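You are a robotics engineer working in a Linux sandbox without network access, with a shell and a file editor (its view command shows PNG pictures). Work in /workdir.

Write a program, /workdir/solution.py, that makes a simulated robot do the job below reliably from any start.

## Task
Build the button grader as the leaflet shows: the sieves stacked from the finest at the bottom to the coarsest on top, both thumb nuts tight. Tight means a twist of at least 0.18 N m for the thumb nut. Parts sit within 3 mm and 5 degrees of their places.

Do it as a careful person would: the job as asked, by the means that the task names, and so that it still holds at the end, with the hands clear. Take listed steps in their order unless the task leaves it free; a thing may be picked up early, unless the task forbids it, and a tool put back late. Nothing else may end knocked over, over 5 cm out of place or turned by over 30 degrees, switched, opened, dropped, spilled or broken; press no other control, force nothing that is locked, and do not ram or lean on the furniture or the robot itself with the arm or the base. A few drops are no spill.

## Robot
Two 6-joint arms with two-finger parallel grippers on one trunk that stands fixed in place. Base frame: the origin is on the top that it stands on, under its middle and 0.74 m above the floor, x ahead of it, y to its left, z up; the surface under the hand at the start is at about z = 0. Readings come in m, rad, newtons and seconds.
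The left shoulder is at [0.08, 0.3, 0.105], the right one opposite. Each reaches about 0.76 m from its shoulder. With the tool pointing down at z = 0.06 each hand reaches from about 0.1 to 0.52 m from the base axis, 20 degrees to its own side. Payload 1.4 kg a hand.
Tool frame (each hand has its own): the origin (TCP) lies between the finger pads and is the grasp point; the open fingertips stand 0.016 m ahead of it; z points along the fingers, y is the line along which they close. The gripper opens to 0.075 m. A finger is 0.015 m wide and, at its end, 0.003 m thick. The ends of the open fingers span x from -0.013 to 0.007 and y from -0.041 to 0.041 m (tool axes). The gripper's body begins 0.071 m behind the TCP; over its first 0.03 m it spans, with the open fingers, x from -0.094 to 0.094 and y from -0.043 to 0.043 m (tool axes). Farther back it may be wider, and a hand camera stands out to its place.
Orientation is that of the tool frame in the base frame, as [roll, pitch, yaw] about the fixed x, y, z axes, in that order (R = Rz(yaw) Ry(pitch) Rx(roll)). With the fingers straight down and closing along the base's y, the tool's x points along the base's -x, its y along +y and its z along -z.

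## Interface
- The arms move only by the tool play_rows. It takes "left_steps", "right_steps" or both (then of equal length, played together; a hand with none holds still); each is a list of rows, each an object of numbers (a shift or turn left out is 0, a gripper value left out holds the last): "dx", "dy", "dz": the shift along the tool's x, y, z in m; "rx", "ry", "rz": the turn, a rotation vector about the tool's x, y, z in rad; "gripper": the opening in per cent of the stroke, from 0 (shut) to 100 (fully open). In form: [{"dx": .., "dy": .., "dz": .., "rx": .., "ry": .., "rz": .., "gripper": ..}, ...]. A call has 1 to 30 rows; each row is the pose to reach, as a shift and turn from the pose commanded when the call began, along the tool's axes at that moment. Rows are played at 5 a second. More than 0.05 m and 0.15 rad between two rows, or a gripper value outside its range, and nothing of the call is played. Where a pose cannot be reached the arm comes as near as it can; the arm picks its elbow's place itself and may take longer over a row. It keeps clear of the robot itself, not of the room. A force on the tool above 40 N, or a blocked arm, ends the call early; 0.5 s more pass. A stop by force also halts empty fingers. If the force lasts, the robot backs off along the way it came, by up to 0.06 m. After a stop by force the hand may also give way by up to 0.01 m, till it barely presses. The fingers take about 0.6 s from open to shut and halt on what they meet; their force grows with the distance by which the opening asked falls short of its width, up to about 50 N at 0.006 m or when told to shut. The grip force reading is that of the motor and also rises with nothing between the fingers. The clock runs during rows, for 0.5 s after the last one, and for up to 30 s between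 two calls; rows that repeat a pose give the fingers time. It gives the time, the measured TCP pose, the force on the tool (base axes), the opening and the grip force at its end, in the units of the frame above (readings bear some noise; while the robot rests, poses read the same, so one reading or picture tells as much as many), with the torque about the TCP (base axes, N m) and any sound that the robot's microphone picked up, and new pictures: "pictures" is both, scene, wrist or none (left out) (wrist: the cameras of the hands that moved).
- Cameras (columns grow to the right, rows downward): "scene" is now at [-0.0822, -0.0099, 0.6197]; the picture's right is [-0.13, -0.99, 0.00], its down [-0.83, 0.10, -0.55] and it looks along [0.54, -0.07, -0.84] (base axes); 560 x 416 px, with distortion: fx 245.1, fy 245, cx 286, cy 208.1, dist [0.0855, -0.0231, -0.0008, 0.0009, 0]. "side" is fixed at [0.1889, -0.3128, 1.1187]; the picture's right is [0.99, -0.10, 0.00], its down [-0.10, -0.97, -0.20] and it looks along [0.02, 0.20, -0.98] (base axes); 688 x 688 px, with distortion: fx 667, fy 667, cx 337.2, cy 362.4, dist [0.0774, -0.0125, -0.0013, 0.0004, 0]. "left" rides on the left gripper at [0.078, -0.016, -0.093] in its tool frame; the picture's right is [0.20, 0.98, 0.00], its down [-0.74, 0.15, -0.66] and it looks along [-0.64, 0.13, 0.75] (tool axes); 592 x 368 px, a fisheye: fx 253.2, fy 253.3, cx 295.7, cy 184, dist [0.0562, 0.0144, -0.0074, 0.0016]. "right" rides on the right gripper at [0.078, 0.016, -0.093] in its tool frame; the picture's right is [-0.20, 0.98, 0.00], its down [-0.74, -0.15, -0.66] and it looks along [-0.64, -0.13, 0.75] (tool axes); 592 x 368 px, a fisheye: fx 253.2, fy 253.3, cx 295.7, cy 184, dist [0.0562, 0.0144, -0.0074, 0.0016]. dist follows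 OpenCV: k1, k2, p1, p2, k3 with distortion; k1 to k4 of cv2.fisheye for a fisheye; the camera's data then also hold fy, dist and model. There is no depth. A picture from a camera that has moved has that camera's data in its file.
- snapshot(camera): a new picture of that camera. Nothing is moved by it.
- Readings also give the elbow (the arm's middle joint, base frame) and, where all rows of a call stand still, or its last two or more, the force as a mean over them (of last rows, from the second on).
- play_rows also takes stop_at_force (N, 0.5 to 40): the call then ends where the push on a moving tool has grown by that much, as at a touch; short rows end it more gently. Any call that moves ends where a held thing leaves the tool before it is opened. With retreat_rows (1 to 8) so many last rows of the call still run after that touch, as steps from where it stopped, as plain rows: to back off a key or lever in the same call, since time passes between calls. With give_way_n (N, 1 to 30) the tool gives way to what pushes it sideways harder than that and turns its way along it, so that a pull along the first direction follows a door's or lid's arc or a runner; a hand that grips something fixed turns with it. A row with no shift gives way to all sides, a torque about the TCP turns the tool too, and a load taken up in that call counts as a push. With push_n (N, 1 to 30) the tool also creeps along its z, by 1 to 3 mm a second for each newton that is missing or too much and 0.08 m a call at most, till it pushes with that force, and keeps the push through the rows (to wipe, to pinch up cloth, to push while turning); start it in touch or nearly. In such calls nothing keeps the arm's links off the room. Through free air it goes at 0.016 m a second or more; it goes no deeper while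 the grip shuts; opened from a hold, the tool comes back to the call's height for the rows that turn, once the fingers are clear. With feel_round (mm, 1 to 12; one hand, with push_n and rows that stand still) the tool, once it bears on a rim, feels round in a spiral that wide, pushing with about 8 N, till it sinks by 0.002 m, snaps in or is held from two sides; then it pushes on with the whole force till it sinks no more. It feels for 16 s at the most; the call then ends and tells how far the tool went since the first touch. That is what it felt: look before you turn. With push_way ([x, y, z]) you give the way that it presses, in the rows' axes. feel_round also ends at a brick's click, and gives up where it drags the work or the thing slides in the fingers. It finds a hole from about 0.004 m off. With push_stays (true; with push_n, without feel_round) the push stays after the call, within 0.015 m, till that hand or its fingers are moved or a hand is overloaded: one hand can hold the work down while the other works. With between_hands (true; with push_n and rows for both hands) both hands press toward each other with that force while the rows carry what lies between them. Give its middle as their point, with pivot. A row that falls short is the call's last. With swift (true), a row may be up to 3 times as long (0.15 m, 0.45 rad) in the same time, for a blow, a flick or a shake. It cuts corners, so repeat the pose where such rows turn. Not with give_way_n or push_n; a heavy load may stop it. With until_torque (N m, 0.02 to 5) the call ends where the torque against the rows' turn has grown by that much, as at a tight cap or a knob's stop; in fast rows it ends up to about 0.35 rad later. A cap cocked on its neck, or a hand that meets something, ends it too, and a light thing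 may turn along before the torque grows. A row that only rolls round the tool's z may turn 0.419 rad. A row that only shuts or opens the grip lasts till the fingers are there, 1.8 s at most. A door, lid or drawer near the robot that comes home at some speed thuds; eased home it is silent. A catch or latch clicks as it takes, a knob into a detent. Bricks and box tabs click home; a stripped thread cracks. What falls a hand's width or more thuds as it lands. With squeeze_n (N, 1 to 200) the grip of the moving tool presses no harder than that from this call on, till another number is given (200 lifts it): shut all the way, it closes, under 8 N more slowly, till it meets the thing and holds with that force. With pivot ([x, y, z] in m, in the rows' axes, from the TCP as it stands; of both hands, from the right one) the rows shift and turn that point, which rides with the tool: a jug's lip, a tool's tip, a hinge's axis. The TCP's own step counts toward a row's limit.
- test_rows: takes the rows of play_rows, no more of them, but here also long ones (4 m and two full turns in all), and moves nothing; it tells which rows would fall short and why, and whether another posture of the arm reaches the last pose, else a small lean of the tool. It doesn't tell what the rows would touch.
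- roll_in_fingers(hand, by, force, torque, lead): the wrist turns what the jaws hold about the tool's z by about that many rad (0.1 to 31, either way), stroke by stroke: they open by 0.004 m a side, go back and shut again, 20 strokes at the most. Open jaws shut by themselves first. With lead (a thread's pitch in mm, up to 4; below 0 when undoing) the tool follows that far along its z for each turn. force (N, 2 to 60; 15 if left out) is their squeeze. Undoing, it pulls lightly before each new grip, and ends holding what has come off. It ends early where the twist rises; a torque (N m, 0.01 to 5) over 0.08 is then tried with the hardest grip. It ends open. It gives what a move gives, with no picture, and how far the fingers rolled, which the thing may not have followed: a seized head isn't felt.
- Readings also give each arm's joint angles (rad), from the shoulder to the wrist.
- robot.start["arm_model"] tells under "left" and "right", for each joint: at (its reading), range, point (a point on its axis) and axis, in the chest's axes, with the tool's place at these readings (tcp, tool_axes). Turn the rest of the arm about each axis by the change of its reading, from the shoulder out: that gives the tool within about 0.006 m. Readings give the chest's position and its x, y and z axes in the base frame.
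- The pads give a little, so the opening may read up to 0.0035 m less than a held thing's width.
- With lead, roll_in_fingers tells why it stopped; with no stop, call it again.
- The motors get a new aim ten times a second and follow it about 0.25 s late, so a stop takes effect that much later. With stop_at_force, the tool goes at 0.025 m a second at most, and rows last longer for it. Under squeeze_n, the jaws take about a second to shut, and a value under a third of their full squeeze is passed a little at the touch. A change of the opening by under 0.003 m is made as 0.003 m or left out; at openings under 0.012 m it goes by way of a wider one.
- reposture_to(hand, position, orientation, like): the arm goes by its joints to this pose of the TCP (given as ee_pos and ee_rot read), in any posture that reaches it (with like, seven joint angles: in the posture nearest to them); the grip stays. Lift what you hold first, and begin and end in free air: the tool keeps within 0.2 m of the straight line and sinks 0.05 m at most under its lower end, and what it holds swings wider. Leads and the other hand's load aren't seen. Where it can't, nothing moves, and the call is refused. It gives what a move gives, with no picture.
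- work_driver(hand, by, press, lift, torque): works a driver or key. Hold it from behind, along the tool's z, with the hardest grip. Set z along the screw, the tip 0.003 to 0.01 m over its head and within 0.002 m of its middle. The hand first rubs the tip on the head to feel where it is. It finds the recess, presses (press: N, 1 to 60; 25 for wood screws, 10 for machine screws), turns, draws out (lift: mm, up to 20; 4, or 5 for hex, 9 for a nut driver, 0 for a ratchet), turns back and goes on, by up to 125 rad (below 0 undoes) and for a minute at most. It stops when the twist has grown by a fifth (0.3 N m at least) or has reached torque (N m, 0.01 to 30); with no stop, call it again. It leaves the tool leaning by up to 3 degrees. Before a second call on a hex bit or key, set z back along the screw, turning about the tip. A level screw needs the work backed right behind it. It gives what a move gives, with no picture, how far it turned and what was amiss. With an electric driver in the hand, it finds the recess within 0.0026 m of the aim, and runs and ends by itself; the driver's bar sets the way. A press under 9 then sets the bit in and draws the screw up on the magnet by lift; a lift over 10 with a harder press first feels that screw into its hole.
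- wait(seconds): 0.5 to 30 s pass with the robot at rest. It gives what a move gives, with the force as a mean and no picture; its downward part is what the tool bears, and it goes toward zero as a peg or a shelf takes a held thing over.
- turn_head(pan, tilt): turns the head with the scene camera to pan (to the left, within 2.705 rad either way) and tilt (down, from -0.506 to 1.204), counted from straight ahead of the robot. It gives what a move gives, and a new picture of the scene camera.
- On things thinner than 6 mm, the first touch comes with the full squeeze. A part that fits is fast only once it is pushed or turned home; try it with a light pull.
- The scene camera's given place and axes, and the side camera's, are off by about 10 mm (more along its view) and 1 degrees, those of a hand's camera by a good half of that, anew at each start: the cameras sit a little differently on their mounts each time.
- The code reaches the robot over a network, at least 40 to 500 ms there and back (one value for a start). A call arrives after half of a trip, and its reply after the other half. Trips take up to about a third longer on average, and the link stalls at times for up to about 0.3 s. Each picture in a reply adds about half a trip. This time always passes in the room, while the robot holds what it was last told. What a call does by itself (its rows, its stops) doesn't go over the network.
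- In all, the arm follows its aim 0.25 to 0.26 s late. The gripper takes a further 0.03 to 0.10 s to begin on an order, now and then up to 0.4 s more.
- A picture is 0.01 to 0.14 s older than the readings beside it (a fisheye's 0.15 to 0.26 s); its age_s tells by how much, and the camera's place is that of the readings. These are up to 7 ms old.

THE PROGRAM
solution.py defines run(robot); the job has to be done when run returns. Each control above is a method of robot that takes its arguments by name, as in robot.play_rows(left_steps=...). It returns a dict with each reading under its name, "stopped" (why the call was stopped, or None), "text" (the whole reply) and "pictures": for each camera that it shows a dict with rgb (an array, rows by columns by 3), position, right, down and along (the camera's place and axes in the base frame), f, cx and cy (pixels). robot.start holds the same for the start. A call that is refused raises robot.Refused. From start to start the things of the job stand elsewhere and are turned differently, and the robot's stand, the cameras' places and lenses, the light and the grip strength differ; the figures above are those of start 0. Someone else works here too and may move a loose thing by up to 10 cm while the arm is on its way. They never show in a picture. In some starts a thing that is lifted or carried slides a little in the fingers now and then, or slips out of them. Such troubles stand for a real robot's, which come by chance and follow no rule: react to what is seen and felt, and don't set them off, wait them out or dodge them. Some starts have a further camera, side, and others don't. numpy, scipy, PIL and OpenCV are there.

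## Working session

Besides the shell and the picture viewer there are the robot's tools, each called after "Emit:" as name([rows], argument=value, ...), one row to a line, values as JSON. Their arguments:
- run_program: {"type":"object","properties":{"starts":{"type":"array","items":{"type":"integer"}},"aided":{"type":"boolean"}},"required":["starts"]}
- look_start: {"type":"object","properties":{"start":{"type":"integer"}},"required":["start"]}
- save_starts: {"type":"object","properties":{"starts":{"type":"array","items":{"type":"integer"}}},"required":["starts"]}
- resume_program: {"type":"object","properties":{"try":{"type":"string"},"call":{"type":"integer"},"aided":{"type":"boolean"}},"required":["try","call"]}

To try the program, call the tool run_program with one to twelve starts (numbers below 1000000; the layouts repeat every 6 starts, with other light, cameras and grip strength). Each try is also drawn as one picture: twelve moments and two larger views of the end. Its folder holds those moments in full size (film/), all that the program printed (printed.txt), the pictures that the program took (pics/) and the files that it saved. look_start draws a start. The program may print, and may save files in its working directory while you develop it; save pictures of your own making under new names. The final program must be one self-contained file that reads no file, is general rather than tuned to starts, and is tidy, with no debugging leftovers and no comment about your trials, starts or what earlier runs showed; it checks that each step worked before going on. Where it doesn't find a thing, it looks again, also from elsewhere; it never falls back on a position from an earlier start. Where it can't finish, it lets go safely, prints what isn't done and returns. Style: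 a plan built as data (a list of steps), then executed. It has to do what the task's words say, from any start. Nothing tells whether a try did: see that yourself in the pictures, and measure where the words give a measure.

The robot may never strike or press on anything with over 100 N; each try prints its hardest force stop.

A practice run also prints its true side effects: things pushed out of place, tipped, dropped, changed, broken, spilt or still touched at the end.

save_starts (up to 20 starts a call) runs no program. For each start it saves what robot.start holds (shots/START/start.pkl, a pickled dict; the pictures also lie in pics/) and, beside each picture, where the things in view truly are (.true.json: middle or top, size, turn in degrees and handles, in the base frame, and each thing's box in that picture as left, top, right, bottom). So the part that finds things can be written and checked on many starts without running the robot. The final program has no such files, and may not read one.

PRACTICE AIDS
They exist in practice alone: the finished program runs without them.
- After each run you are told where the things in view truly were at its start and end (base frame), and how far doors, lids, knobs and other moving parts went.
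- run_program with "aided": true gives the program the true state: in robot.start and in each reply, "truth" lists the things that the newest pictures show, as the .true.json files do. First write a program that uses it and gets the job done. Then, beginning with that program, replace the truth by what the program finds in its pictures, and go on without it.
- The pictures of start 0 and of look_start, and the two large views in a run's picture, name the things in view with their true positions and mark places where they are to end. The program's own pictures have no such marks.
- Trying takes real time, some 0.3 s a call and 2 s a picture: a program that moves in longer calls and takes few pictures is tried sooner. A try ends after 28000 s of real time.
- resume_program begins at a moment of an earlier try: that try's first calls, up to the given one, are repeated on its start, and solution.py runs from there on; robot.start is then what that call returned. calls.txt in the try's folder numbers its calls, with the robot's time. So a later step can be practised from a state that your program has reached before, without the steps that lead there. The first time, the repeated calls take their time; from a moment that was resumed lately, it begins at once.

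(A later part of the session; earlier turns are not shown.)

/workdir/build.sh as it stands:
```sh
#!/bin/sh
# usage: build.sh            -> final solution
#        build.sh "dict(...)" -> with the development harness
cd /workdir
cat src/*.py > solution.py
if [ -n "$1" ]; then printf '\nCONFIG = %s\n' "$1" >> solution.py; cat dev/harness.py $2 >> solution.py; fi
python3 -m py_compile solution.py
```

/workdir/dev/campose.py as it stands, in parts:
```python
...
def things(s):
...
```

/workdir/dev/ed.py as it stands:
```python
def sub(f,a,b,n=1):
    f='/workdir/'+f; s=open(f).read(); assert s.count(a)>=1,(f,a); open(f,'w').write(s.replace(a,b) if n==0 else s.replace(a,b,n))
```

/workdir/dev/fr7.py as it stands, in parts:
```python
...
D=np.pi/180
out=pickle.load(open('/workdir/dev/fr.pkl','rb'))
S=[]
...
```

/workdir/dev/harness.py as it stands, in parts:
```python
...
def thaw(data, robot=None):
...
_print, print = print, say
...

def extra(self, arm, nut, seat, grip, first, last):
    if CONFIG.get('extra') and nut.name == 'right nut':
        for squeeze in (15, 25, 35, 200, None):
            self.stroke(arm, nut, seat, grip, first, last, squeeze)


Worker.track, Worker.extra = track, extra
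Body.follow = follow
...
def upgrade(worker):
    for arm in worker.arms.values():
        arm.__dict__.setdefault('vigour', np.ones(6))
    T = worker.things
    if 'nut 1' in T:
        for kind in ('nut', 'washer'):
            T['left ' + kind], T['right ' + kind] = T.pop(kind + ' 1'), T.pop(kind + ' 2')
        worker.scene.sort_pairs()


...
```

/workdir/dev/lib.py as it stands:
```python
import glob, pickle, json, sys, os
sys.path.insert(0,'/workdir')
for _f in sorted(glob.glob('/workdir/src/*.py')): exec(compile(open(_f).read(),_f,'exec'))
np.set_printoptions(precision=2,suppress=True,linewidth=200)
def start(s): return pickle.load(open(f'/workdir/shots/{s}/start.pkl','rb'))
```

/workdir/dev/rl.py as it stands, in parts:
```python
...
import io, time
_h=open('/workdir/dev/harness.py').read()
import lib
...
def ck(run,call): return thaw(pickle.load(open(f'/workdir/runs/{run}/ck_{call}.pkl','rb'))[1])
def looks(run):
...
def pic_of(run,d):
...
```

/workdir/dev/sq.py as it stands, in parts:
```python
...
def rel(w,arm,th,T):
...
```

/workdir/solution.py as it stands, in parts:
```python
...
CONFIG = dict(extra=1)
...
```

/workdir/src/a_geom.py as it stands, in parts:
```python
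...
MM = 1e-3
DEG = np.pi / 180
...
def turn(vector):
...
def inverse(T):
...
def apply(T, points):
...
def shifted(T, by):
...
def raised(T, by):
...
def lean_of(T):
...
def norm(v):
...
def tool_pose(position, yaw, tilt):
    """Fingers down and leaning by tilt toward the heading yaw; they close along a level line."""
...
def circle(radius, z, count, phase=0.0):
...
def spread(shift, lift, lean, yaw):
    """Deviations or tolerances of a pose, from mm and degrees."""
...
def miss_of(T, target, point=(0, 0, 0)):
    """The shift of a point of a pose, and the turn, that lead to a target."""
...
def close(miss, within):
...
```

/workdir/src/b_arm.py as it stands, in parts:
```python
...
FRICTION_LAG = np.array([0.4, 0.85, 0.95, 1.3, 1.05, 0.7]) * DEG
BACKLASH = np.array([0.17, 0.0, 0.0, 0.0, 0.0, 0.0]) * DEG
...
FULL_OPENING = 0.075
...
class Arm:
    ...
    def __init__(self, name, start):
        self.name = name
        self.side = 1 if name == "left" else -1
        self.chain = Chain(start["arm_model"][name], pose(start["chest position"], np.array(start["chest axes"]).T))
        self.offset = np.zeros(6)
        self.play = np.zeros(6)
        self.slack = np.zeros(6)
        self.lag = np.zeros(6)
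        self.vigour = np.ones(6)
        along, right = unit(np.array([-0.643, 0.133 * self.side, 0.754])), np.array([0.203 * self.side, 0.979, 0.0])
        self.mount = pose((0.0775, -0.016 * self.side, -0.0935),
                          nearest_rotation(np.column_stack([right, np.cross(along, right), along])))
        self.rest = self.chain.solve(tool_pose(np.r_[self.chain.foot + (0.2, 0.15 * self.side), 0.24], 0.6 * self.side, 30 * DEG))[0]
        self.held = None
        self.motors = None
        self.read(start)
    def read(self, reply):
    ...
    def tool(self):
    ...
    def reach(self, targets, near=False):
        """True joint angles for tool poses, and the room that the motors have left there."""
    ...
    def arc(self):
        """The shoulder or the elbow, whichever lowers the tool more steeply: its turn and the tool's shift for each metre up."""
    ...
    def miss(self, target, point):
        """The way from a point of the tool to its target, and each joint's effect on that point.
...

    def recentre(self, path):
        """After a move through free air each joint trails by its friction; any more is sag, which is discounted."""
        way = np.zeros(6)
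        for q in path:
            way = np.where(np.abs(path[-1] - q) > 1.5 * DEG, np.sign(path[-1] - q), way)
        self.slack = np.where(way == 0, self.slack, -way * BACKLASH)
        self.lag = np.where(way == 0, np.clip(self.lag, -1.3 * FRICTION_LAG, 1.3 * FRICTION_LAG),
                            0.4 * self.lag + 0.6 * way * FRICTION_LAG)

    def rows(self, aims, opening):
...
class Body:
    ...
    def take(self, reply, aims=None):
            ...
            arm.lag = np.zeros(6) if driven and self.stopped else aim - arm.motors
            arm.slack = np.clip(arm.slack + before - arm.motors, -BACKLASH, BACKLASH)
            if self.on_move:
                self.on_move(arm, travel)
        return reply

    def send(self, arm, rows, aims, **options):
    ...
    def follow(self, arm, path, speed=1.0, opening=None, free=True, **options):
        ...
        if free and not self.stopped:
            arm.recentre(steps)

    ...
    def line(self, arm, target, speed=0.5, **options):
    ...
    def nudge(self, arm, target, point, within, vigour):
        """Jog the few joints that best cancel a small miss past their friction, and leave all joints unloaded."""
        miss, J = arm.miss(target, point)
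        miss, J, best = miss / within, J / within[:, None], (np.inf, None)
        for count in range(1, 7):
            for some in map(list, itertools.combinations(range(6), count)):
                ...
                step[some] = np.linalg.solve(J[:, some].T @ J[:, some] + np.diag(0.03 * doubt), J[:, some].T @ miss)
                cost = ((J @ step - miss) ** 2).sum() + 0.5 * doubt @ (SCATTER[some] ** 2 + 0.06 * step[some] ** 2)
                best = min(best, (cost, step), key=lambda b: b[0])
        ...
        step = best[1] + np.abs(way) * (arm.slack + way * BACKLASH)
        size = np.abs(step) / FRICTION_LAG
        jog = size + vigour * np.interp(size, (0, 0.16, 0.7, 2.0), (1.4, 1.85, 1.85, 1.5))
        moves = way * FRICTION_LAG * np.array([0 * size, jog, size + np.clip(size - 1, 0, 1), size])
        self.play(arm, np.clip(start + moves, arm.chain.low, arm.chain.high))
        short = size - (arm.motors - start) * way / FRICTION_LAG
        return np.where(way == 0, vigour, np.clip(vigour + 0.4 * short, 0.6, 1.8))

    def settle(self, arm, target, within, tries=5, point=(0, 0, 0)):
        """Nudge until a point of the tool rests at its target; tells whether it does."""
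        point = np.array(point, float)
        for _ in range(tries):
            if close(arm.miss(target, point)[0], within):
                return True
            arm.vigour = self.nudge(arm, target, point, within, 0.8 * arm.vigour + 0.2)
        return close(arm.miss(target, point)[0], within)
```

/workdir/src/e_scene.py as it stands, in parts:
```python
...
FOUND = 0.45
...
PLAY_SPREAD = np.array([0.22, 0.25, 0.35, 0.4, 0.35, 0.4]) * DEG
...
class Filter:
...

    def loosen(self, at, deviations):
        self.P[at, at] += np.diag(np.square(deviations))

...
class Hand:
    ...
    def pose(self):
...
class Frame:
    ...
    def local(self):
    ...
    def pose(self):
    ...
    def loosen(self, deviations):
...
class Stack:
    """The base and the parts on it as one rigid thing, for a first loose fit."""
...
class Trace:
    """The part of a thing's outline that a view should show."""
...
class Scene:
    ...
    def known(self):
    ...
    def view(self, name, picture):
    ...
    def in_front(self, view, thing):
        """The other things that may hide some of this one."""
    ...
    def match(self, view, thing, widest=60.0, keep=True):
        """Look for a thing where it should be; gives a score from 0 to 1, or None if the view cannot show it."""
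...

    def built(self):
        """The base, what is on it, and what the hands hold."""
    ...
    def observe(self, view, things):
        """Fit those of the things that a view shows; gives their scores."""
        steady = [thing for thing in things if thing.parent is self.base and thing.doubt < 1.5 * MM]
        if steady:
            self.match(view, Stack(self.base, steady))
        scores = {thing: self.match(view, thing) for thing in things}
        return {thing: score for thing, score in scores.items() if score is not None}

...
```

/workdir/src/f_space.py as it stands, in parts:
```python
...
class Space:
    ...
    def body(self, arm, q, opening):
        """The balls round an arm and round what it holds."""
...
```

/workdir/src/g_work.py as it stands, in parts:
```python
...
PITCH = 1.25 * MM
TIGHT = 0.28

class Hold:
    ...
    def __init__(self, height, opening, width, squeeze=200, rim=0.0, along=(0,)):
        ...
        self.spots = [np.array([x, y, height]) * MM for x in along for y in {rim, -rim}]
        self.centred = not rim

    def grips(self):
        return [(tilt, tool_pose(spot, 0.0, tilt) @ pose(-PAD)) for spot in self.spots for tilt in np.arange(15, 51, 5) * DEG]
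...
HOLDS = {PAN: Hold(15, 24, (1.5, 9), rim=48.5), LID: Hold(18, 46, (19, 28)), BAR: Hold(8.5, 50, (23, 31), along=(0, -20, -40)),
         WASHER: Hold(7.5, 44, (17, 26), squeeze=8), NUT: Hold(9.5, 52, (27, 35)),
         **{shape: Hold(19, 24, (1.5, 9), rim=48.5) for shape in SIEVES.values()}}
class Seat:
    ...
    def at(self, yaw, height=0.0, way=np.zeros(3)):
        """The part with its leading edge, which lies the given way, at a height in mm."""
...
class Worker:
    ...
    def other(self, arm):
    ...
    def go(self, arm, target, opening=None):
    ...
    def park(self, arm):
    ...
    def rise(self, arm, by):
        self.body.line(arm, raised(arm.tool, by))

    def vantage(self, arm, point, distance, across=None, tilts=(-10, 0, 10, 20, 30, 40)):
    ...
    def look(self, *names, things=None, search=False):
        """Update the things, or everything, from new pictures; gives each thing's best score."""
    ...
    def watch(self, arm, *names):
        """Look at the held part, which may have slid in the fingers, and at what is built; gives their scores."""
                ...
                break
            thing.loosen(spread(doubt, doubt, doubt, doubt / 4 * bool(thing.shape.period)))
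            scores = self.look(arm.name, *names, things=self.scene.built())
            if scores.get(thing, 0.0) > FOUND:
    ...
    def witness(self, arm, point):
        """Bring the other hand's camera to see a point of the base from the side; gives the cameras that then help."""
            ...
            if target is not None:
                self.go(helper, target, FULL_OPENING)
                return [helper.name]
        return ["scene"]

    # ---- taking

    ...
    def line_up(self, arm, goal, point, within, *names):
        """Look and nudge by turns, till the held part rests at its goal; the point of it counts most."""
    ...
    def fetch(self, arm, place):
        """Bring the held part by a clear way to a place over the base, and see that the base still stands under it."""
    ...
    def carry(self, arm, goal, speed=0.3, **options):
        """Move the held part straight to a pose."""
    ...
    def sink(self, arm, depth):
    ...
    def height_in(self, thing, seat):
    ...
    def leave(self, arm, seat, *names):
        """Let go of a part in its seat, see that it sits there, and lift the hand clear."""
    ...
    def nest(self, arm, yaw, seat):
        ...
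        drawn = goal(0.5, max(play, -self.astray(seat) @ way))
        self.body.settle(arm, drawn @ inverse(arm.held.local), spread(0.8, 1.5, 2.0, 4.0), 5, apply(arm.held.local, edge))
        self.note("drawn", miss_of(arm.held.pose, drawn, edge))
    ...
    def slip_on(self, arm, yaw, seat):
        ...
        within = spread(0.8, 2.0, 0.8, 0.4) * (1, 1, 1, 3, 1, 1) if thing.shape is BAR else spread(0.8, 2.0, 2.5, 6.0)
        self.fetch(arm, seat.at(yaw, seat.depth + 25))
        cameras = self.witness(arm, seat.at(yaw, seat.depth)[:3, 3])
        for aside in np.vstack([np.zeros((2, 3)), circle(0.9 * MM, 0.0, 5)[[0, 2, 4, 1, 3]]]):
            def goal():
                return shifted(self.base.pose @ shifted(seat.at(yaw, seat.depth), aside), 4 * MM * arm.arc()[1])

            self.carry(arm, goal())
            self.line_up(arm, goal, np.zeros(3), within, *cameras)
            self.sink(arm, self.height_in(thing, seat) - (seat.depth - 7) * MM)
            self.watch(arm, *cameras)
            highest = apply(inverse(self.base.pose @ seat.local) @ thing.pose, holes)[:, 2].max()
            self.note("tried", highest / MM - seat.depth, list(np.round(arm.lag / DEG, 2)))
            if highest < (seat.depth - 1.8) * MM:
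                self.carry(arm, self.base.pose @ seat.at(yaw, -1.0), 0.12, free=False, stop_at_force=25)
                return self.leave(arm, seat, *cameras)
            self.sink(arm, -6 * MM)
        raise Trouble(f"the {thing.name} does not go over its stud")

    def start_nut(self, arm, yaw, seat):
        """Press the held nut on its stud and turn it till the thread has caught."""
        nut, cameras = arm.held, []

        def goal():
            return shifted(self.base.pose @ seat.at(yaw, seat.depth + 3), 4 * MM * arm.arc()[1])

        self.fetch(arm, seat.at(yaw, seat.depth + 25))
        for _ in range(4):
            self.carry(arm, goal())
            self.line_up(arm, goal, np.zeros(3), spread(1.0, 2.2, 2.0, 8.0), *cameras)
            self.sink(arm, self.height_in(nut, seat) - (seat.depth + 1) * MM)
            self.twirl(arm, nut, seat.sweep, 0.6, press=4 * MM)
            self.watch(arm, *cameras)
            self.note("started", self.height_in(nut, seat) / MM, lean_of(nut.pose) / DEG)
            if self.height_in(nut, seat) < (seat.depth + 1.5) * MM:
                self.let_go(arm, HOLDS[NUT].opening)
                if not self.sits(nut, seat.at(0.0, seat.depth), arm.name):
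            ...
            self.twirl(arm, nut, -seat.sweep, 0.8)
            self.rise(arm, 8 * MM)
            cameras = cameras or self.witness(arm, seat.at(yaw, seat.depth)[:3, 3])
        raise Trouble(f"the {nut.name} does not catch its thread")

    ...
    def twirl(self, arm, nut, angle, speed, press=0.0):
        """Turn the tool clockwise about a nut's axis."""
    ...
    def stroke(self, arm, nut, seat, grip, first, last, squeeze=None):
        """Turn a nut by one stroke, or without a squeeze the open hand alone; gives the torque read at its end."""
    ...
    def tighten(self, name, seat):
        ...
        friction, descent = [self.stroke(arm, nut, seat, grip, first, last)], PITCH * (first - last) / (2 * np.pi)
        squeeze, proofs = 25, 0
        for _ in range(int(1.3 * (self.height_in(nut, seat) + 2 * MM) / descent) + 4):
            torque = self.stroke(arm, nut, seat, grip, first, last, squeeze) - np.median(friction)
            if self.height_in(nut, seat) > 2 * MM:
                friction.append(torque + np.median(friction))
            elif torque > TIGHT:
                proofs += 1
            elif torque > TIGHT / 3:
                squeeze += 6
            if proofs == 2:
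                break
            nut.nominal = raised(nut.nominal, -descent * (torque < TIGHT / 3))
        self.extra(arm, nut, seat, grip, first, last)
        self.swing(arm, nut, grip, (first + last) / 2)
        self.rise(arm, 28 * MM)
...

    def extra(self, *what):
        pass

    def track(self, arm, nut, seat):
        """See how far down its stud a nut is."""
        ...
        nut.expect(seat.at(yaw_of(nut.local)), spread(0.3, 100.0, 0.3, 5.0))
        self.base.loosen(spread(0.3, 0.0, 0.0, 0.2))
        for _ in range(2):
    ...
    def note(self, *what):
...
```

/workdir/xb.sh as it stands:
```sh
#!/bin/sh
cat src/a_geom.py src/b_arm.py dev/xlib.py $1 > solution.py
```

```bash
cd /workdir && cat > dev/so.py <<'E'
from sq import *
for run in sys.argv[1:]:
    for c,d in looks(run).items():
        if d['cam']=='scene': continue
        w=thaw(d['state']); arm=w.arms[d['cam']]
        if not w.base.known or not arm.held: continue
        sc=w.scene; v=sc.view(d['cam'],pic_of(run,d))
        steady=[t for t in sc.known() if t.parent is w.base and t.doubt<1.5*MM]
        x,P=sc.estimate.x.copy(),sc.estimate.P.copy(); res=[]
        for k in (0,1,2,3):
            sc.estimate.x[:]=x; sc.estimate.P=P.copy(); sc.estimate.loosen(sc.hands[d['cam']].play,k*PLAY_SPREAD)
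            S=sc.observe(v,sc.built()); s=S.get(w.base) or 0
            if k==0 and not 0<s<0.72: break
            e=rel(w,arm,arm.held,d['truth'])
            if e is not None: res.append((s,e,np.mean([S[t] for t in steady if t in S] or [0])))
        if res and max(r[0] for r in res)>res[0][0]+0.06: print(run[4:],c,arm.held.name,*(f'| {s:.2f} {m:.2f} {e}' for s,e,m in res))
E
python3 dev/so.py 025_start6 025_start7 025_start8 > /tmp/a.txt & python3 dev/so.py 025_start9 025_start10 025_start11 > /tmp/b.txt; wait; cat /tmp/a.txt /tmp/b.txt | sed -E 's/ +/ /g'
```

```text
start7 56 pan | 0.51 0.00 [3.7 2.4 4.0] | 0.49 0.00 [3.6 2.2 4.2] | 0.74 0.00 [ 0.9 0.6 -1.4] | 0.52 0.00 [5.5 1.5 2.0]
start7 63 pan | 0.46 0.00 [4.2 2.7 4.8] | 0.47 0.00 [4.3 2.0 5.1] | 0.61 0.00 [1.2 1.0 0.9] | 0.63 0.00 [1.0 1.0 0.8]
start7 67 pan | 0.49 0.00 [4.2 2.5 4.9] | 0.49 0.00 [3.9 2.5 5.3] | 0.64 0.00 [1.3 1.0 0.8] | 0.49 0.00 [5.4 1.8 3.9]
start7 71 pan | 0.50 0.00 [4.2 2.4 4.0] | 0.50 0.00 [3.9 2.3 4.3] | 0.64 0.00 [ 1.4 0.9 -0.1] | 0.67 0.00 [ 1.1 0.9 -0.3]
start7 75 pan | 0.46 0.00 [4.2 2.4 4.0] | 0.50 0.00 [3.8 1.9 4.7] | 0.64 0.00 [ 1.4 0.8 -0.1] | 0.67 0.00 [ 1.2 0.9 -0.2]
start7 83 pan | 0.49 0.00 [3.4 2.2 4.2] | 0.50 0.00 [2.8 1.7 5.2] | 0.65 0.00 [0.8 0.6 0.0] | 0.64 0.00 [ 0.6 0.6 -0.0]
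start7 91 pan | 0.47 0.00 [3.4 2.6 5.2] | 0.49 0.00 [2.9 2.2 5.9] | 0.52 0.00 [2.9 2.1 6.0] | 0.66 0.00 [0.6 1.0 0.7]
start7 126 pan | 0.62 0.00 [0.5 1.3 0.9] | 0.63 0.00 [0.5 1.3 0.7] | 0.75 0.00 [ 1.4 1.2 -1.7] | 0.73 0.00 [1.0 1.2 0.0]
start7 129 pan | 0.63 0.00 [2.1 1.1 0.8] | 0.70 0.00 [ 1.4 0.6 -1.3] | 0.76 0.00 [ 1.4 0.7 -1.6] | 0.69 0.00 [ 0.9 0.8 -0.0]
start7 133 pan | 0.60 0.00 [0.3 0.7 0.7] | 0.63 0.00 [0.3 0.7 0.5] | 0.76 0.00 [ 1.1 0.5 -1.6] | 0.65 0.00 [ 0.6 0.6 -0.0]
start7 137 pan | 0.67 0.00 [-0.0 0.5 0.8] | 0.67 0.00 [0.2 0.4 0.5] | 0.66 0.00 [ 0.7 0.2 -0.4] | 0.73 0.00 [ 0.5 0.3 -0.0]
start8 92 yellow | 0.52 0.76 [0.1 0.7 1.2] | 0.72 0.84 [ 1.3 1.0 -0.5] | 0.71 0.84 [ 1.5 1.3 -0.7] | 0.71 0.84 [ 1.5 1.3 -0.7]
start8 95 yellow | 0.59 0.61 [ 0.1 -0.1 1.7] | 0.59 0.64 [ 0.2 -0.0 1.4] | 0.66 0.68 [0.6 0.2 0.5] | 0.62 0.68 [0.6 0.4 0.3]
start8 99 yellow | 0.58 0.61 [ 0.1 -0.3 1.6] | 0.63 0.62 [ 0.4 -0.3 1.1] | 0.67 0.57 [ 0.5 -0.1 0.7] | 0.67 0.58 [0.6 0.0 0.6]
start8 103 yellow | 0.58 0.64 [ 0.7 -0.5 0.7] | 0.61 0.65 [ 0.9 -0.4 0.2] | 0.65 0.60 [ 1.0 -0.1 -0.1] | 0.64 0.60 [ 1.1 0.1 -0.4]
start8 110 yellow | 0.58 0.57 [1.0 0.0 0.7] | 0.66 0.57 [1.3 0.4 0.0] | 0.66 0.57 [1.3 0.5 0.0] | 0.66 0.57 [ 1.3 0.5 -0.0]
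start8 258 blue | 0.58 0.55 [-0.7 -7.7 0.2] | 0.86 0.00 [-0.4 -5.3 0.7] | 0.84 0.00 [-0.4 -5.2 0.7] | 0.88 0.00 [ 1.6 -2.4 -2.2]
start9 59 pan | 0.64 0.00 [0.3 0.6 0.4] | 0.70 0.00 [0.1 0.4 0.5] | 0.70 0.00 [0.0 0.5 0.4] | 0.69 0.00 [-0.0 0.5 0.3]
start10 309 lid | 0.62 0.58 [-0.5 0.5 1.5] | 0.78 0.55 [-0.0 0.2 1.2] | 0.72 0.57 [-0.1 0.3 1.3] | 0.73 0.53 [-0.2 0.4 1.3]
start10 316 lid | 0.66 0.67 [-0.3 0.6 0.4] | 0.73 0.68 [-0.4 0.6 0.5] | 0.71 0.67 [-0.5 0.6 0.8] | 0.69 0.68 [-0.5 0.6 0.8]
start11 393 bar | 0.55 0.74 [-3.4 1.5 0.1] | 0.61 0.76 [-3.5 1.6 -0.0] | 0.61 0.74 [-3.3 1.7 -0.0] | 0.84 0.87 [ 0.5 1.2 -1.5]
```

```bash
cd /workdir && cat > /tmp/e3.py <<'E'
import sys; sys.path.insert(0,'/workdir/dev')
from ed import sub
f='src/e_scene.py'
sub(f,'''        steady = [thing for thing in things if thing.parent is self.base and thing.doubt < 1.5 * MM]
        if steady:
            self.match(view, Stack(self.base, steady))
        scores = {thing: self.match(view, thing) for thing in things}
''','''        scores = {thing: self.match_base(view) if thing is self.base else self.match(view, thing) for thing in things}
''')
sub(f,'''    def built(self):''','''    def match_base(self, view):
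        """Like match, led by the parts on the base; a poor fit is tried again with more play in the camera's hand."""
        steady = [thing for thing in self.known() if thing.parent is self.base and thing.doubt < 1.5 * MM]
        hand, before, best = view.camera.parent, self.estimate.saved(), (-1.0, None, None)
        ample = hand is not Ground and Trace(view, self.base, self.in_front(view, self.base)).weights.sum() > 20
        for play in (0, 2, 3) if ample else (0,):
            self.estimate.restore(before)
            if play:
                self.estimate.loosen(hand.play, play * PLAY_SPREAD)
            if steady:
                self.match(view, Stack(self.base, steady))
            score = self.match(view, self.base)
            best = max(best, (max(score or 0.0, FOUND) - 0.03 * play, score, self.estimate.saved()), key=lambda b: b[0])
            if best[0] > 0.7:
                break
        self.estimate.restore(best[2])
        return best[1]

    def built(self):''')
sub(f,'''    def loosen(self, at, deviations):
        self.P''','''    def saved(self):
        return self.x.copy(), self.P.copy()

    def restore(self, saved):
        self.x[:], self.P[:] = saved

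    def loosen(self, at, deviations):
        self.P''')

f='src/b_arm.py'
sub(f,'''        self.vigour = np.ones(6)
''','''        self.way = np.zeros(6)
        self.vigour = np.ones((2, 6))
''')
sub(f,'''    def recentre(self, path):
        """After a move through free air each joint trails by its friction; any more is sag, which is discounted."""
        way = np.zeros(6)
        for q in path:
            way = np.where(np.abs(path[-1] - q) > 1.5 * DEG, np.sign(path[-1] - q), way)
        self.slack = np.where(way == 0, self.slack, -way * BACKLASH)
        self.lag = np.where(way == 0, np.clip(self.lag, -1.3 * FRICTION_LAG, 1.3 * FRICTION_LAG),
                            0.4 * self.lag + 0.6 * way * FRICTION_LAG)
''','''    def arrive(self, path):
        """Note the way in which each joint has last run on a path through free air."""
        for q in path:
            self.way = np.where(np.abs(path[-1] - q) > 1.5 * DEG, np.sign(path[-1] - q), self.way)
        self.slack = np.where(self.way == 0, self.slack, -self.way * BACKLASH)
        self.vigour = np.where(self.way == 0, self.vigour, 0.6 * self.vigour + 0.4)

    def recentre(self):
        """At rest after such a path each joint trails by its friction; any more is sag, which is discounted bit by bit."""
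        excess = np.abs(self.way) * self.lag - self.way * FRICTION_LAG
        self.lag = self.lag - excess + 0.8 * np.clip(excess, -0.9 * DEG, 0.9 * DEG)
''')
sub(f,'''            arm.slack = np.clip(arm.slack + before - arm.motors, -BACKLASH, BACKLASH)
''','''            arm.slack = np.clip(arm.slack + before - arm.motors, -BACKLASH, BACKLASH)
            if not driven:
                arm.recentre()
            arm.way = np.zeros(6)
''')
sub(f,'''            arm.recentre(steps)''','''            arm.arrive(steps)''')
sub(f,'''        miss, J, best = miss / within, J / within[:, None], (np.inf, None)
''','''        miss, J, best = miss / within, J / within[:, None], (np.inf, np.zeros(6))
        least = np.minimum(arm.chain.low + FRICTION_LAG - arm.motors, 0)
        most = np.maximum(arm.chain.high - FRICTION_LAG - arm.motors, 0)
''')
sub(f,'''                cost = ((J @ step''','''                step = np.clip(step, least, most)
                cost = ((J @ step''')
sub(f,'''        size = np.abs(step) / FRICTION_LAG
        jog = size + vigour * np.interp(size, (0, 0.16, 0.7, 2.0), (1.4, 1.85, 1.85, 1.5))
''','''        size, used = np.abs(step) / FRICTION_LAG, np.array([way < 0, way > 0])
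        jog = size + (vigour * used).sum(0) * np.interp(size, (0, 0.16, 0.7, 2.0), (1.4, 1.85, 1.85, 1.5))
''')
sub(f,'''        short = size - (arm.motors - start) * way / FRICTION_LAG
        return np.where(way == 0, vigour, np.clip(vigour + 0.4 * short, 0.6, 1.8))

    def settle(self, arm, target, within, tries=5, point=(0, 0, 0)):
        """Nudge until a point of the tool rests at its target; tells whether it does."""
        point = np.array(point, float)
        for _ in range(tries):
            if close(arm.miss(target, point)[0], within):
                return True
            arm.vigour = self.nudge(arm, target, point, within, 0.8 * arm.vigour + 0.2)
        return close(arm.miss(target, point)[0], within)
''','''        moved = (arm.motors - start) * way / FRICTION_LAG
        return vigour + used * (0.3 * np.clip(size - moved, -1.0, 0.6) + 0.12 * (moved < 0.25 * size))

    def settle(self, arm, target, within, tries=5, point=(0, 0, 0), free=True):
        """Nudge until a point of the tool rests at its target; in free air, learn how hard each joint needs to be jogged."""
        point, vigour = np.array(point, float), arm.vigour
        for _ in range(tries):
            if close(arm.miss(target, point)[0], within):
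                return
            vigour = np.clip(self.nudge(arm, target, point, within, vigour), 0.6, 2.4 if free else np.maximum(arm.vigour, 1.6))
            if free:
                arm.vigour = vigour
''')

f='src/g_work.py'
sub(f,'''        self.body.line(arm, raised(arm.tool, by))
''','''        """Lift the hand; where the wrist is at its limit, the fingers lean more as they go."""
        targets = np.array([raised(arm.tool, by) @ pose(rotation=turn((0, -lean * DEG, 0))) for lean in range(0, 31, 3)])
        self.body.line(arm, targets[np.argmax(np.minimum(arm.reach(targets, near=True)[1], 1 * DEG))])
''')
sub(f,'''            thing.loosen(spread(doubt, doubt, doubt, doubt / 4 * bool(thing.shape.period)))
''','''            thing.loosen(doubt * HOLDS[thing.shape].slide)
''')
sub(f,'''        self.centred = not rim
''','''        self.centred = not rim
        self.slide = spread(1.0, 1.0, 1.0, 0.0) if rim else np.array([MM, 0.2 * MM, MM, 0.2 * DEG, DEG, 0.1 * DEG])
''')
sub(f,'''                self.go(helper, target, FULL_OPENING)
                return [helper.name]
''','''                self.go(helper, target, FULL_OPENING)
                self.look(helper.name, things=[thing for thing in self.scene.built() if thing is not arm.held])
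                arm.held.loosen(2.0 * HOLDS[arm.held.shape].slide)
                return [helper.name]
''')
sub(f,'''spread(0.8, 1.5, 2.0, 4.0), 5, apply(arm.held.local, edge))''','''spread(0.8, 1.5, 2.0, 4.0), 5, apply(arm.held.local, edge), False)''')
sub(f,'''            self.sink(arm, self.height_in(thing, seat) - (seat.depth - 7) * MM)
            self.watch(arm, *cameras)
            highest = apply(inverse(self.base.pose @ seat.local) @ thing.pose, holes)[:, 2].max()
            self.note("tried", highest / MM - seat.depth, list(np.round(arm.lag / DEG, 2)))
            if highest < (seat.depth - 1.8) * MM:
                self.carry(arm, self.base.pose @ seat.at(yaw, -1.0), 0.12, free=False, stop_at_force=25)
                return self.leave(arm, seat, *cameras)
            self.sink(arm, -6 * MM)
''','''            if entered(6.0) > 0.5 and entered(11.0) > 4.0:
                self.carry(arm, self.base.pose @ seat.at(yaw, -1.0), 0.12, free=False, stop_at_force=25)
                return self.leave(arm, seat, *cameras)
            self.sink(arm, self.height_in(thing, seat) - (seat.depth + 5) * MM)
''')
sub(f,'''        self.fetch(arm, seat.at(yaw, seat.depth + 25))
        cameras = self.witness(arm, seat.at(yaw, seat.depth)[:3, 3])
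        for aside in np.vstack([np.zeros((2, 3)), circle(0.9 * MM, 0.0, 5)[[0, 2, 4, 1, 3]]]):
            def goal():
                return shifted(self.base.pose @ shifted(seat.at(yaw, seat.depth), aside), 4 * MM * arm.arc()[1])

''','''
        def goal():
            return shifted(self.base.pose @ shifted(seat.at(yaw, seat.depth), aside), 4 * MM * arm.arc()[1])

        def entered(depth):
            """Sink so many mm below the studs' tips, and see how far the holes have followed."""
            self.sink(arm, self.height_in(thing, seat) - (seat.depth - depth) * MM)
            self.watch(arm, *cameras)
            highest = apply(inverse(self.base.pose @ seat.local) @ thing.pose, holes)[:, 2].max()
            self.note("tried", depth, highest / MM - seat.depth, np.round(arm.lag / DEG, 1).tolist())
            return seat.depth - highest / MM

        self.fetch(arm, seat.at(yaw, seat.depth + 25))
        cameras = self.witness(arm, seat.at(yaw, seat.depth)[:3, 3])
        for aside in np.vstack([np.zeros((2, 3)), circle(0.9 * MM, 0.0, 5)[[0, 2, 4, 1, 3]]]):
''')
sub(f,'''        nut, cameras = arm.held, []

        def goal():
            return shifted(self.base.pose @ seat.at(yaw, seat.depth + 3), 4 * MM * arm.arc()[1])

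        self.fetch(arm, seat.at(yaw, seat.depth + 25))
        for _ in range(4):
            self.carry(arm, goal())
            self.line_up(arm, goal, np.zeros(3), spread(1.0, 2.2, 2.0, 8.0), *cameras)
            self.sink(arm, self.height_in(nut, seat) - (seat.depth + 1) * MM)
            self.twirl(arm, nut, seat.sweep, 0.6, press=4 * MM)
            self.watch(arm, *cameras)
            self.note("started", self.height_in(nut, seat) / MM, lean_of(nut.pose) / DEG)
            if self.height_in(nut, seat) < (seat.depth + 1.5) * MM:
''','''        nut = arm.held

        def goal():
            return shifted(self.base.pose @ seat.at(yaw, seat.depth + 3), 4 * MM * arm.arc()[1])

        self.fetch(arm, seat.at(yaw, seat.depth + 25))
        for _ in range(4):
            cameras = self.witness(arm, seat.at(yaw, seat.depth)[:3, 3])
            self.carry(arm, goal())
            self.line_up(arm, goal, np.zeros(3), spread(1.0, 2.2, 2.5, 8.0), *cameras)
            self.park(self.other(arm))
            self.sink(arm, self.height_in(nut, seat) - (seat.depth + 1) * MM)
            self.twirl(arm, nut, seat.sweep, 0.6, press=4 * MM)
            self.watch(arm)
            off = miss_of(nut.pose, self.base.pose @ seat.at(yaw, seat.depth))
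            self.note("started", -off, lean_of(nut.pose) / DEG)
            if -off[2] < 1.5 * MM and norm(off[:2]) < 3 * MM:
''')
sub(f,'''            self.rise(arm, 8 * MM)
            cameras = cameras or self.witness(arm, seat.at(yaw, seat.depth)[:3, 3])
''','''            self.rise(arm, 8 * MM)
''')
sub(f,'''        squeeze, proofs = 25, 0
        for _ in range(int(1.3 * (self.height_in(nut, seat) + 2 * MM) / descent) + 4):
            torque = self.stroke(arm, nut, seat, grip, first, last, squeeze) - np.median(friction)
            if self.height_in(nut, seat) > 2 * MM:
                friction.append(torque + np.median(friction))
            elif torque > TIGHT:
                proofs += 1
            elif torque > TIGHT / 3:
                squeeze += 6
            if proofs == 2:
                break
            nut.nominal = raised(nut.nominal, -descent * (torque < TIGHT / 3))
        self.extra(arm, nut, seat, grip, first, last)
''','''        squeeze, proofs, firm = 25, 0, False
        for _ in range(int(1.3 * (self.height_in(nut, seat) + 2 * MM) / descent) + 8):
            reading = self.stroke(arm, nut, seat, grip, min(first, last + 30 * DEG) if firm else first, last, squeeze)
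            torque, low = reading - np.median(friction), self.height_in(nut, seat) < 2.5 * MM
            firm = low and torque > TIGHT / 2.5
            if not low:
                friction.append(reading)
            if not firm:
                nut.nominal = raised(nut.nominal, -descent)
            elif torque > TIGHT and squeeze > 30:
                proofs += 1
            else:
                squeeze = min(max(squeeze + 4, 33), 50)
            if proofs == 2:
                break
''')
sub(f,'''    def extra(self, *what):
        pass

''','')
sub(f,'TIGHT = 0.28','TIGHT = 0.26')
sub('dev/harness.py','''        arm.__dict__.setdefault('vigour', np.ones(6))
''','''        arm.__dict__.setdefault('way', np.zeros(6))
        arm.vigour = np.ones((2, 6))
''')
sub('dev/harness.py','''def extra(self, arm, nut, seat, grip, first, last):
    if CONFIG.get('extra') and nut.name == 'right nut':
        for squeeze in (15, 25, 35, 200, None):
            self.stroke(arm, nut, seat, grip, first, last, squeeze)


Worker.track, Worker.extra = track, extra''','Worker.track = track')
E
python3 /tmp/e3.py; grep -n "settle(" src/*.py; python3 - <<'E'
import sys; sys.path.insert(0,'/workdir/dev')
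from lib import *
T=tool_pose((0.3,0,0.2),0,30*DEG)@pose(rotation=turn((0,-10*DEG,0))); print(180-lean_of(T)/DEG)
E
```

```text
src/b_arm.py:268:    def settle(self, arm, target, within, tries=5, point=(0, 0, 0), free=True):
src/g_work.py:238:        self.body.settle(arm, thing.pose @ grip, spread(1.0, 1.0, 1.2, 1.5), point=PAD)
src/g_work.py:278:                self.body.settle(arm, target, 0.8 * within, 2, spot)
src/g_work.py:354:        self.body.settle(arm, drawn @ inverse(arm.held.local), spread(0.8, 1.5, 2.0, 4.0), 5, apply(arm.held.local, edge), False)
src/g_work.py:449:        self.body.settle(arm, flat(*nut.pose[:3, 3], first) @ grip, spread(1.3, 1.8, 2.5, 5.0), 3, PAD)
39.99999999999997
```

```bash
cd /workdir && cat > dev/nt.py <<'E'
from sq import *
import re
for run in sys.argv[1:]:
    log=open(f'/workdir/runs/{run}/log.txt').read(); L=looks(run)
    sits=[int(m) for m in re.findall(r'\[(\d+) \d+s\] +sits',log)]; E=[]
    for c,d in L.items():
        if d['cam']=='scene': continue
        w=thaw(d['state']); arm=w.arms[d['cam']]
        if arm.held or w.other(arm).held: continue
        for n in ('left nut','right nut'):
            t=w.things[n]
            if t.parent is not w.base or norm(t.pose[:3,3]-arm.tool[:3,3])>0.035: continue
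            v=w.scene.view(d['cam'],pic_of(run,d)); S=w.scene.observe(v,w.scene.built()); e=rel(w,arm,t,d['truth'])
            if e is None: continue
            if c in sits: print(run,c,n,'sits',round(S.get(t) or 0,2),e,t.local[:3,3]*1000,round(lean_of(t.local)/DEG,1))
            else: E.append(np.r_[e,(S.get(t) or 0)*10,(S.get(w.base) or 0)*10])
    if E: print(run,len(E),'mean',np.mean(E,0),'min',np.min(E,0),'max',np.max(E,0))
E
python3 dev/nt.py 025_start6 025_start7 025_start10 > /tmp/a.txt & python3 dev/nt.py 025_start8 025_start11 > /tmp/b.txt; wait; cat /tmp/a.txt /tmp/b.txt | sed -E 's/ +/ /g'
```

```text
Traceback (most recent call last):
  File "/workdir/dev/nt.py", line 1, in <module>
    from sq import *
  File "/workdir/dev/sq.py", line 1, in <module>
    from rl import *
  File "/workdir/dev/rl.py", line 1, in <module>
    from vis import *
  File "/workdir/dev/vis.py", line 1, in <module>
    from lib import *
  File "/workdir/dev/lib.py", line 3, in <module>
    for _f in sorted(glob.glob('/workdir/src/*.py')): exec(compile(open(_f).read(),_f,'exec'))
                                                      ~~~~^^^^^^^^^^^^^^^^^^^^^^^^^^^^^^^^^^^^
  File "/workdir/src/a_geom.py", line 5, in <module>
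    from scipy.spatial.distance import cdist
  File "scipy/spatial/_ckdtree.pyx", line 11, in init scipy.spatial._ckdtree
  File "/workdir/dev/nt.py", line 3, in <module>
    for run in sys.argv[1:]:
               ^^^
NameError: name 'sys' is not defined. Did you forget to import 'sys'?
Traceback (most recent call last):
  File "/workdir/dev/nt.py", line 1, in <module>
    from sq import *
  File "/workdir/dev/sq.py", line 1, in <module>
    from rl import *
  File "/workdir/dev/rl.py", line 1, in <module>
    from vis import *
  File "/workdir/dev/vis.py", line 1, in <module>
    from lib import *
  File "/workdir/dev/lib.py", line 3, in <module>
    for _f in sorted(glob.glob('/workdir/src/*.py')): exec(compile(open(_f).read(),_f,'exec'))
                                                      ~~~~^^^^^^^^^^^^^^^^^^^^^^^^^^^^^^^^^^^^
  File "/workdir/src/a_geom.py", line 5, in <module>
    from scipy.spatial.distance import cdist
  File "scipy/spatial/_ckdtree.pyx", line 11, in init scipy.spatial._ckdtree
  File "/workdir/dev/nt.py", line 3, in <module>
    for run in sys.argv[1:]:
               ^^^
NameError: name 'sys' is not defined. Did you forget to import 'sys'?
```

```bash
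cd /workdir && mv dev/nt.py dev/nutk.py; rm -f dev/__pycache__/nt.*; python3 dev/nutk.py 025_start6 025_start7 025_start10 > /tmp/a.txt 2>&1 & python3 dev/nutk.py 025_start8 025_start11 > /tmp/b.txt 2>&1; wait; cat /tmp/a.txt /tmp/b.txt | sed -E 's/ +/ /g' | tail -20
```

```text
025_start6 617 left nut sits 0.98 [ 0.0 1.9 -0.2] [ 86.0 -0.3 233.8] 0.7
025_start6 658 right nut sits 1.0 [ 0.3 -0.3 -0.3] [-86.2 0.2 233.7] 0.9
025_start6 60 mean [ 0.5 -0.4 -0.3 9.8 8.6] min [-1.4 -0.8 -1.4 8.9 0.0] max [ 1.9 4.3 0.7 10.0 10.0]
025_start7 823 left nut sits 1.0 [-1.2 -0.2 -0.4] [ 86.4 -0.1 233.7] 1.2
025_start7 864 right nut sits 0.92 [0.3 0.3 0.2] [-83.0 1.1 236.3] 11.1
025_start7 1 mean [ 0.8 -0.5 -0.6 9.0 7.9] min [ 0.8 -0.5 -0.6 9.0 7.9] max [ 0.8 -0.5 -0.6 9.0 7.9]
025_start10 1001 left nut sits 1.0 [-1.4 -0.4 0.5] [ 86.4 0.3 234.5] 1.8
025_start8 665 left nut sits 0.96 [-0.5 0.9 -0.0] [ 86.8 -0.1 233.9] 1.0
025_start8 749 right nut sits 1.0 [-1.9 0.3 1.3] [-85.9 1.6 235.4] 1.1
025_start8 61 mean [ 0.1 -0.1 0.1 9.9 8.6] min [-0.5 -1.5 -0.7 9.0 0.0] max [ 1.7 6.2 0.6 10.0 9.5]
025_start11 669 left nut sits 0.96 [-0.8 0.1 -0.9] [ 86.3 -0.4 233.2] 2.4
025_start11 710 right nut sits 1.0 [-1.2 0.6 0.5] [-85.6 0.6 234.4] 1.4
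025_start11 57 mean [ 0.0 0.1 -0.0 9.5 8.5] min [-0.5 -1.2 -1.1 8.8 6.7] max [ 0.8 0.4 0.7 10.0 10.0]
```

```bash
cd /workdir && python3 - <<'E'
import sys; sys.path.insert(0,'/workdir/dev')
from ed import sub
sub('src/g_work.py','self.base.loosen(spread(0.3, 0.0, 0.0, 0.2))','self.base.loosen(spread(0.8, 0.0, 0.0, 0.6))')
E
python3 -m pyflakes --version 2>/dev/null; ./build.sh "dict()" && python3 - <<'E'
import sys; sys.path.insert(0,'/workdir/dev')
from rl import *
# dry checks of the changed motion code with a stub robot
w=ck('025_start10',445)
for a in w.arms.values(): a.way=np.zeros(6); a.vigour=np.ones((2,6))
class R:
    def play_rows(s,**k):
        print({n:len(v) for n,v in k.items() if 'steps' in n}); return {}
w.body.robot=R(); arm=w.arms['left']
w.body.settle(arm,raised(arm.tool,0.003),spread(0.8,1,1,1),3); print(arm.vigour)
w.rise(arm,0.06); print(arm.way); arm.recentre(); print(arm.lag/DEG)
E
```

```text
{'left_steps': 4}
{'left_steps': 4}
{'left_steps': 4}
[[1.0 1.9 1.0 1.6 1.0 1.0]
 [1.0 1.0 1.0 1.0 1.0 1.5]]
{'left_steps': 7}
[-1.0 -1.0 -1.0  1.0 -1.0  0.0]
[-0.2 -0.1 -1.2  1.4 -0.3  0.1]
```

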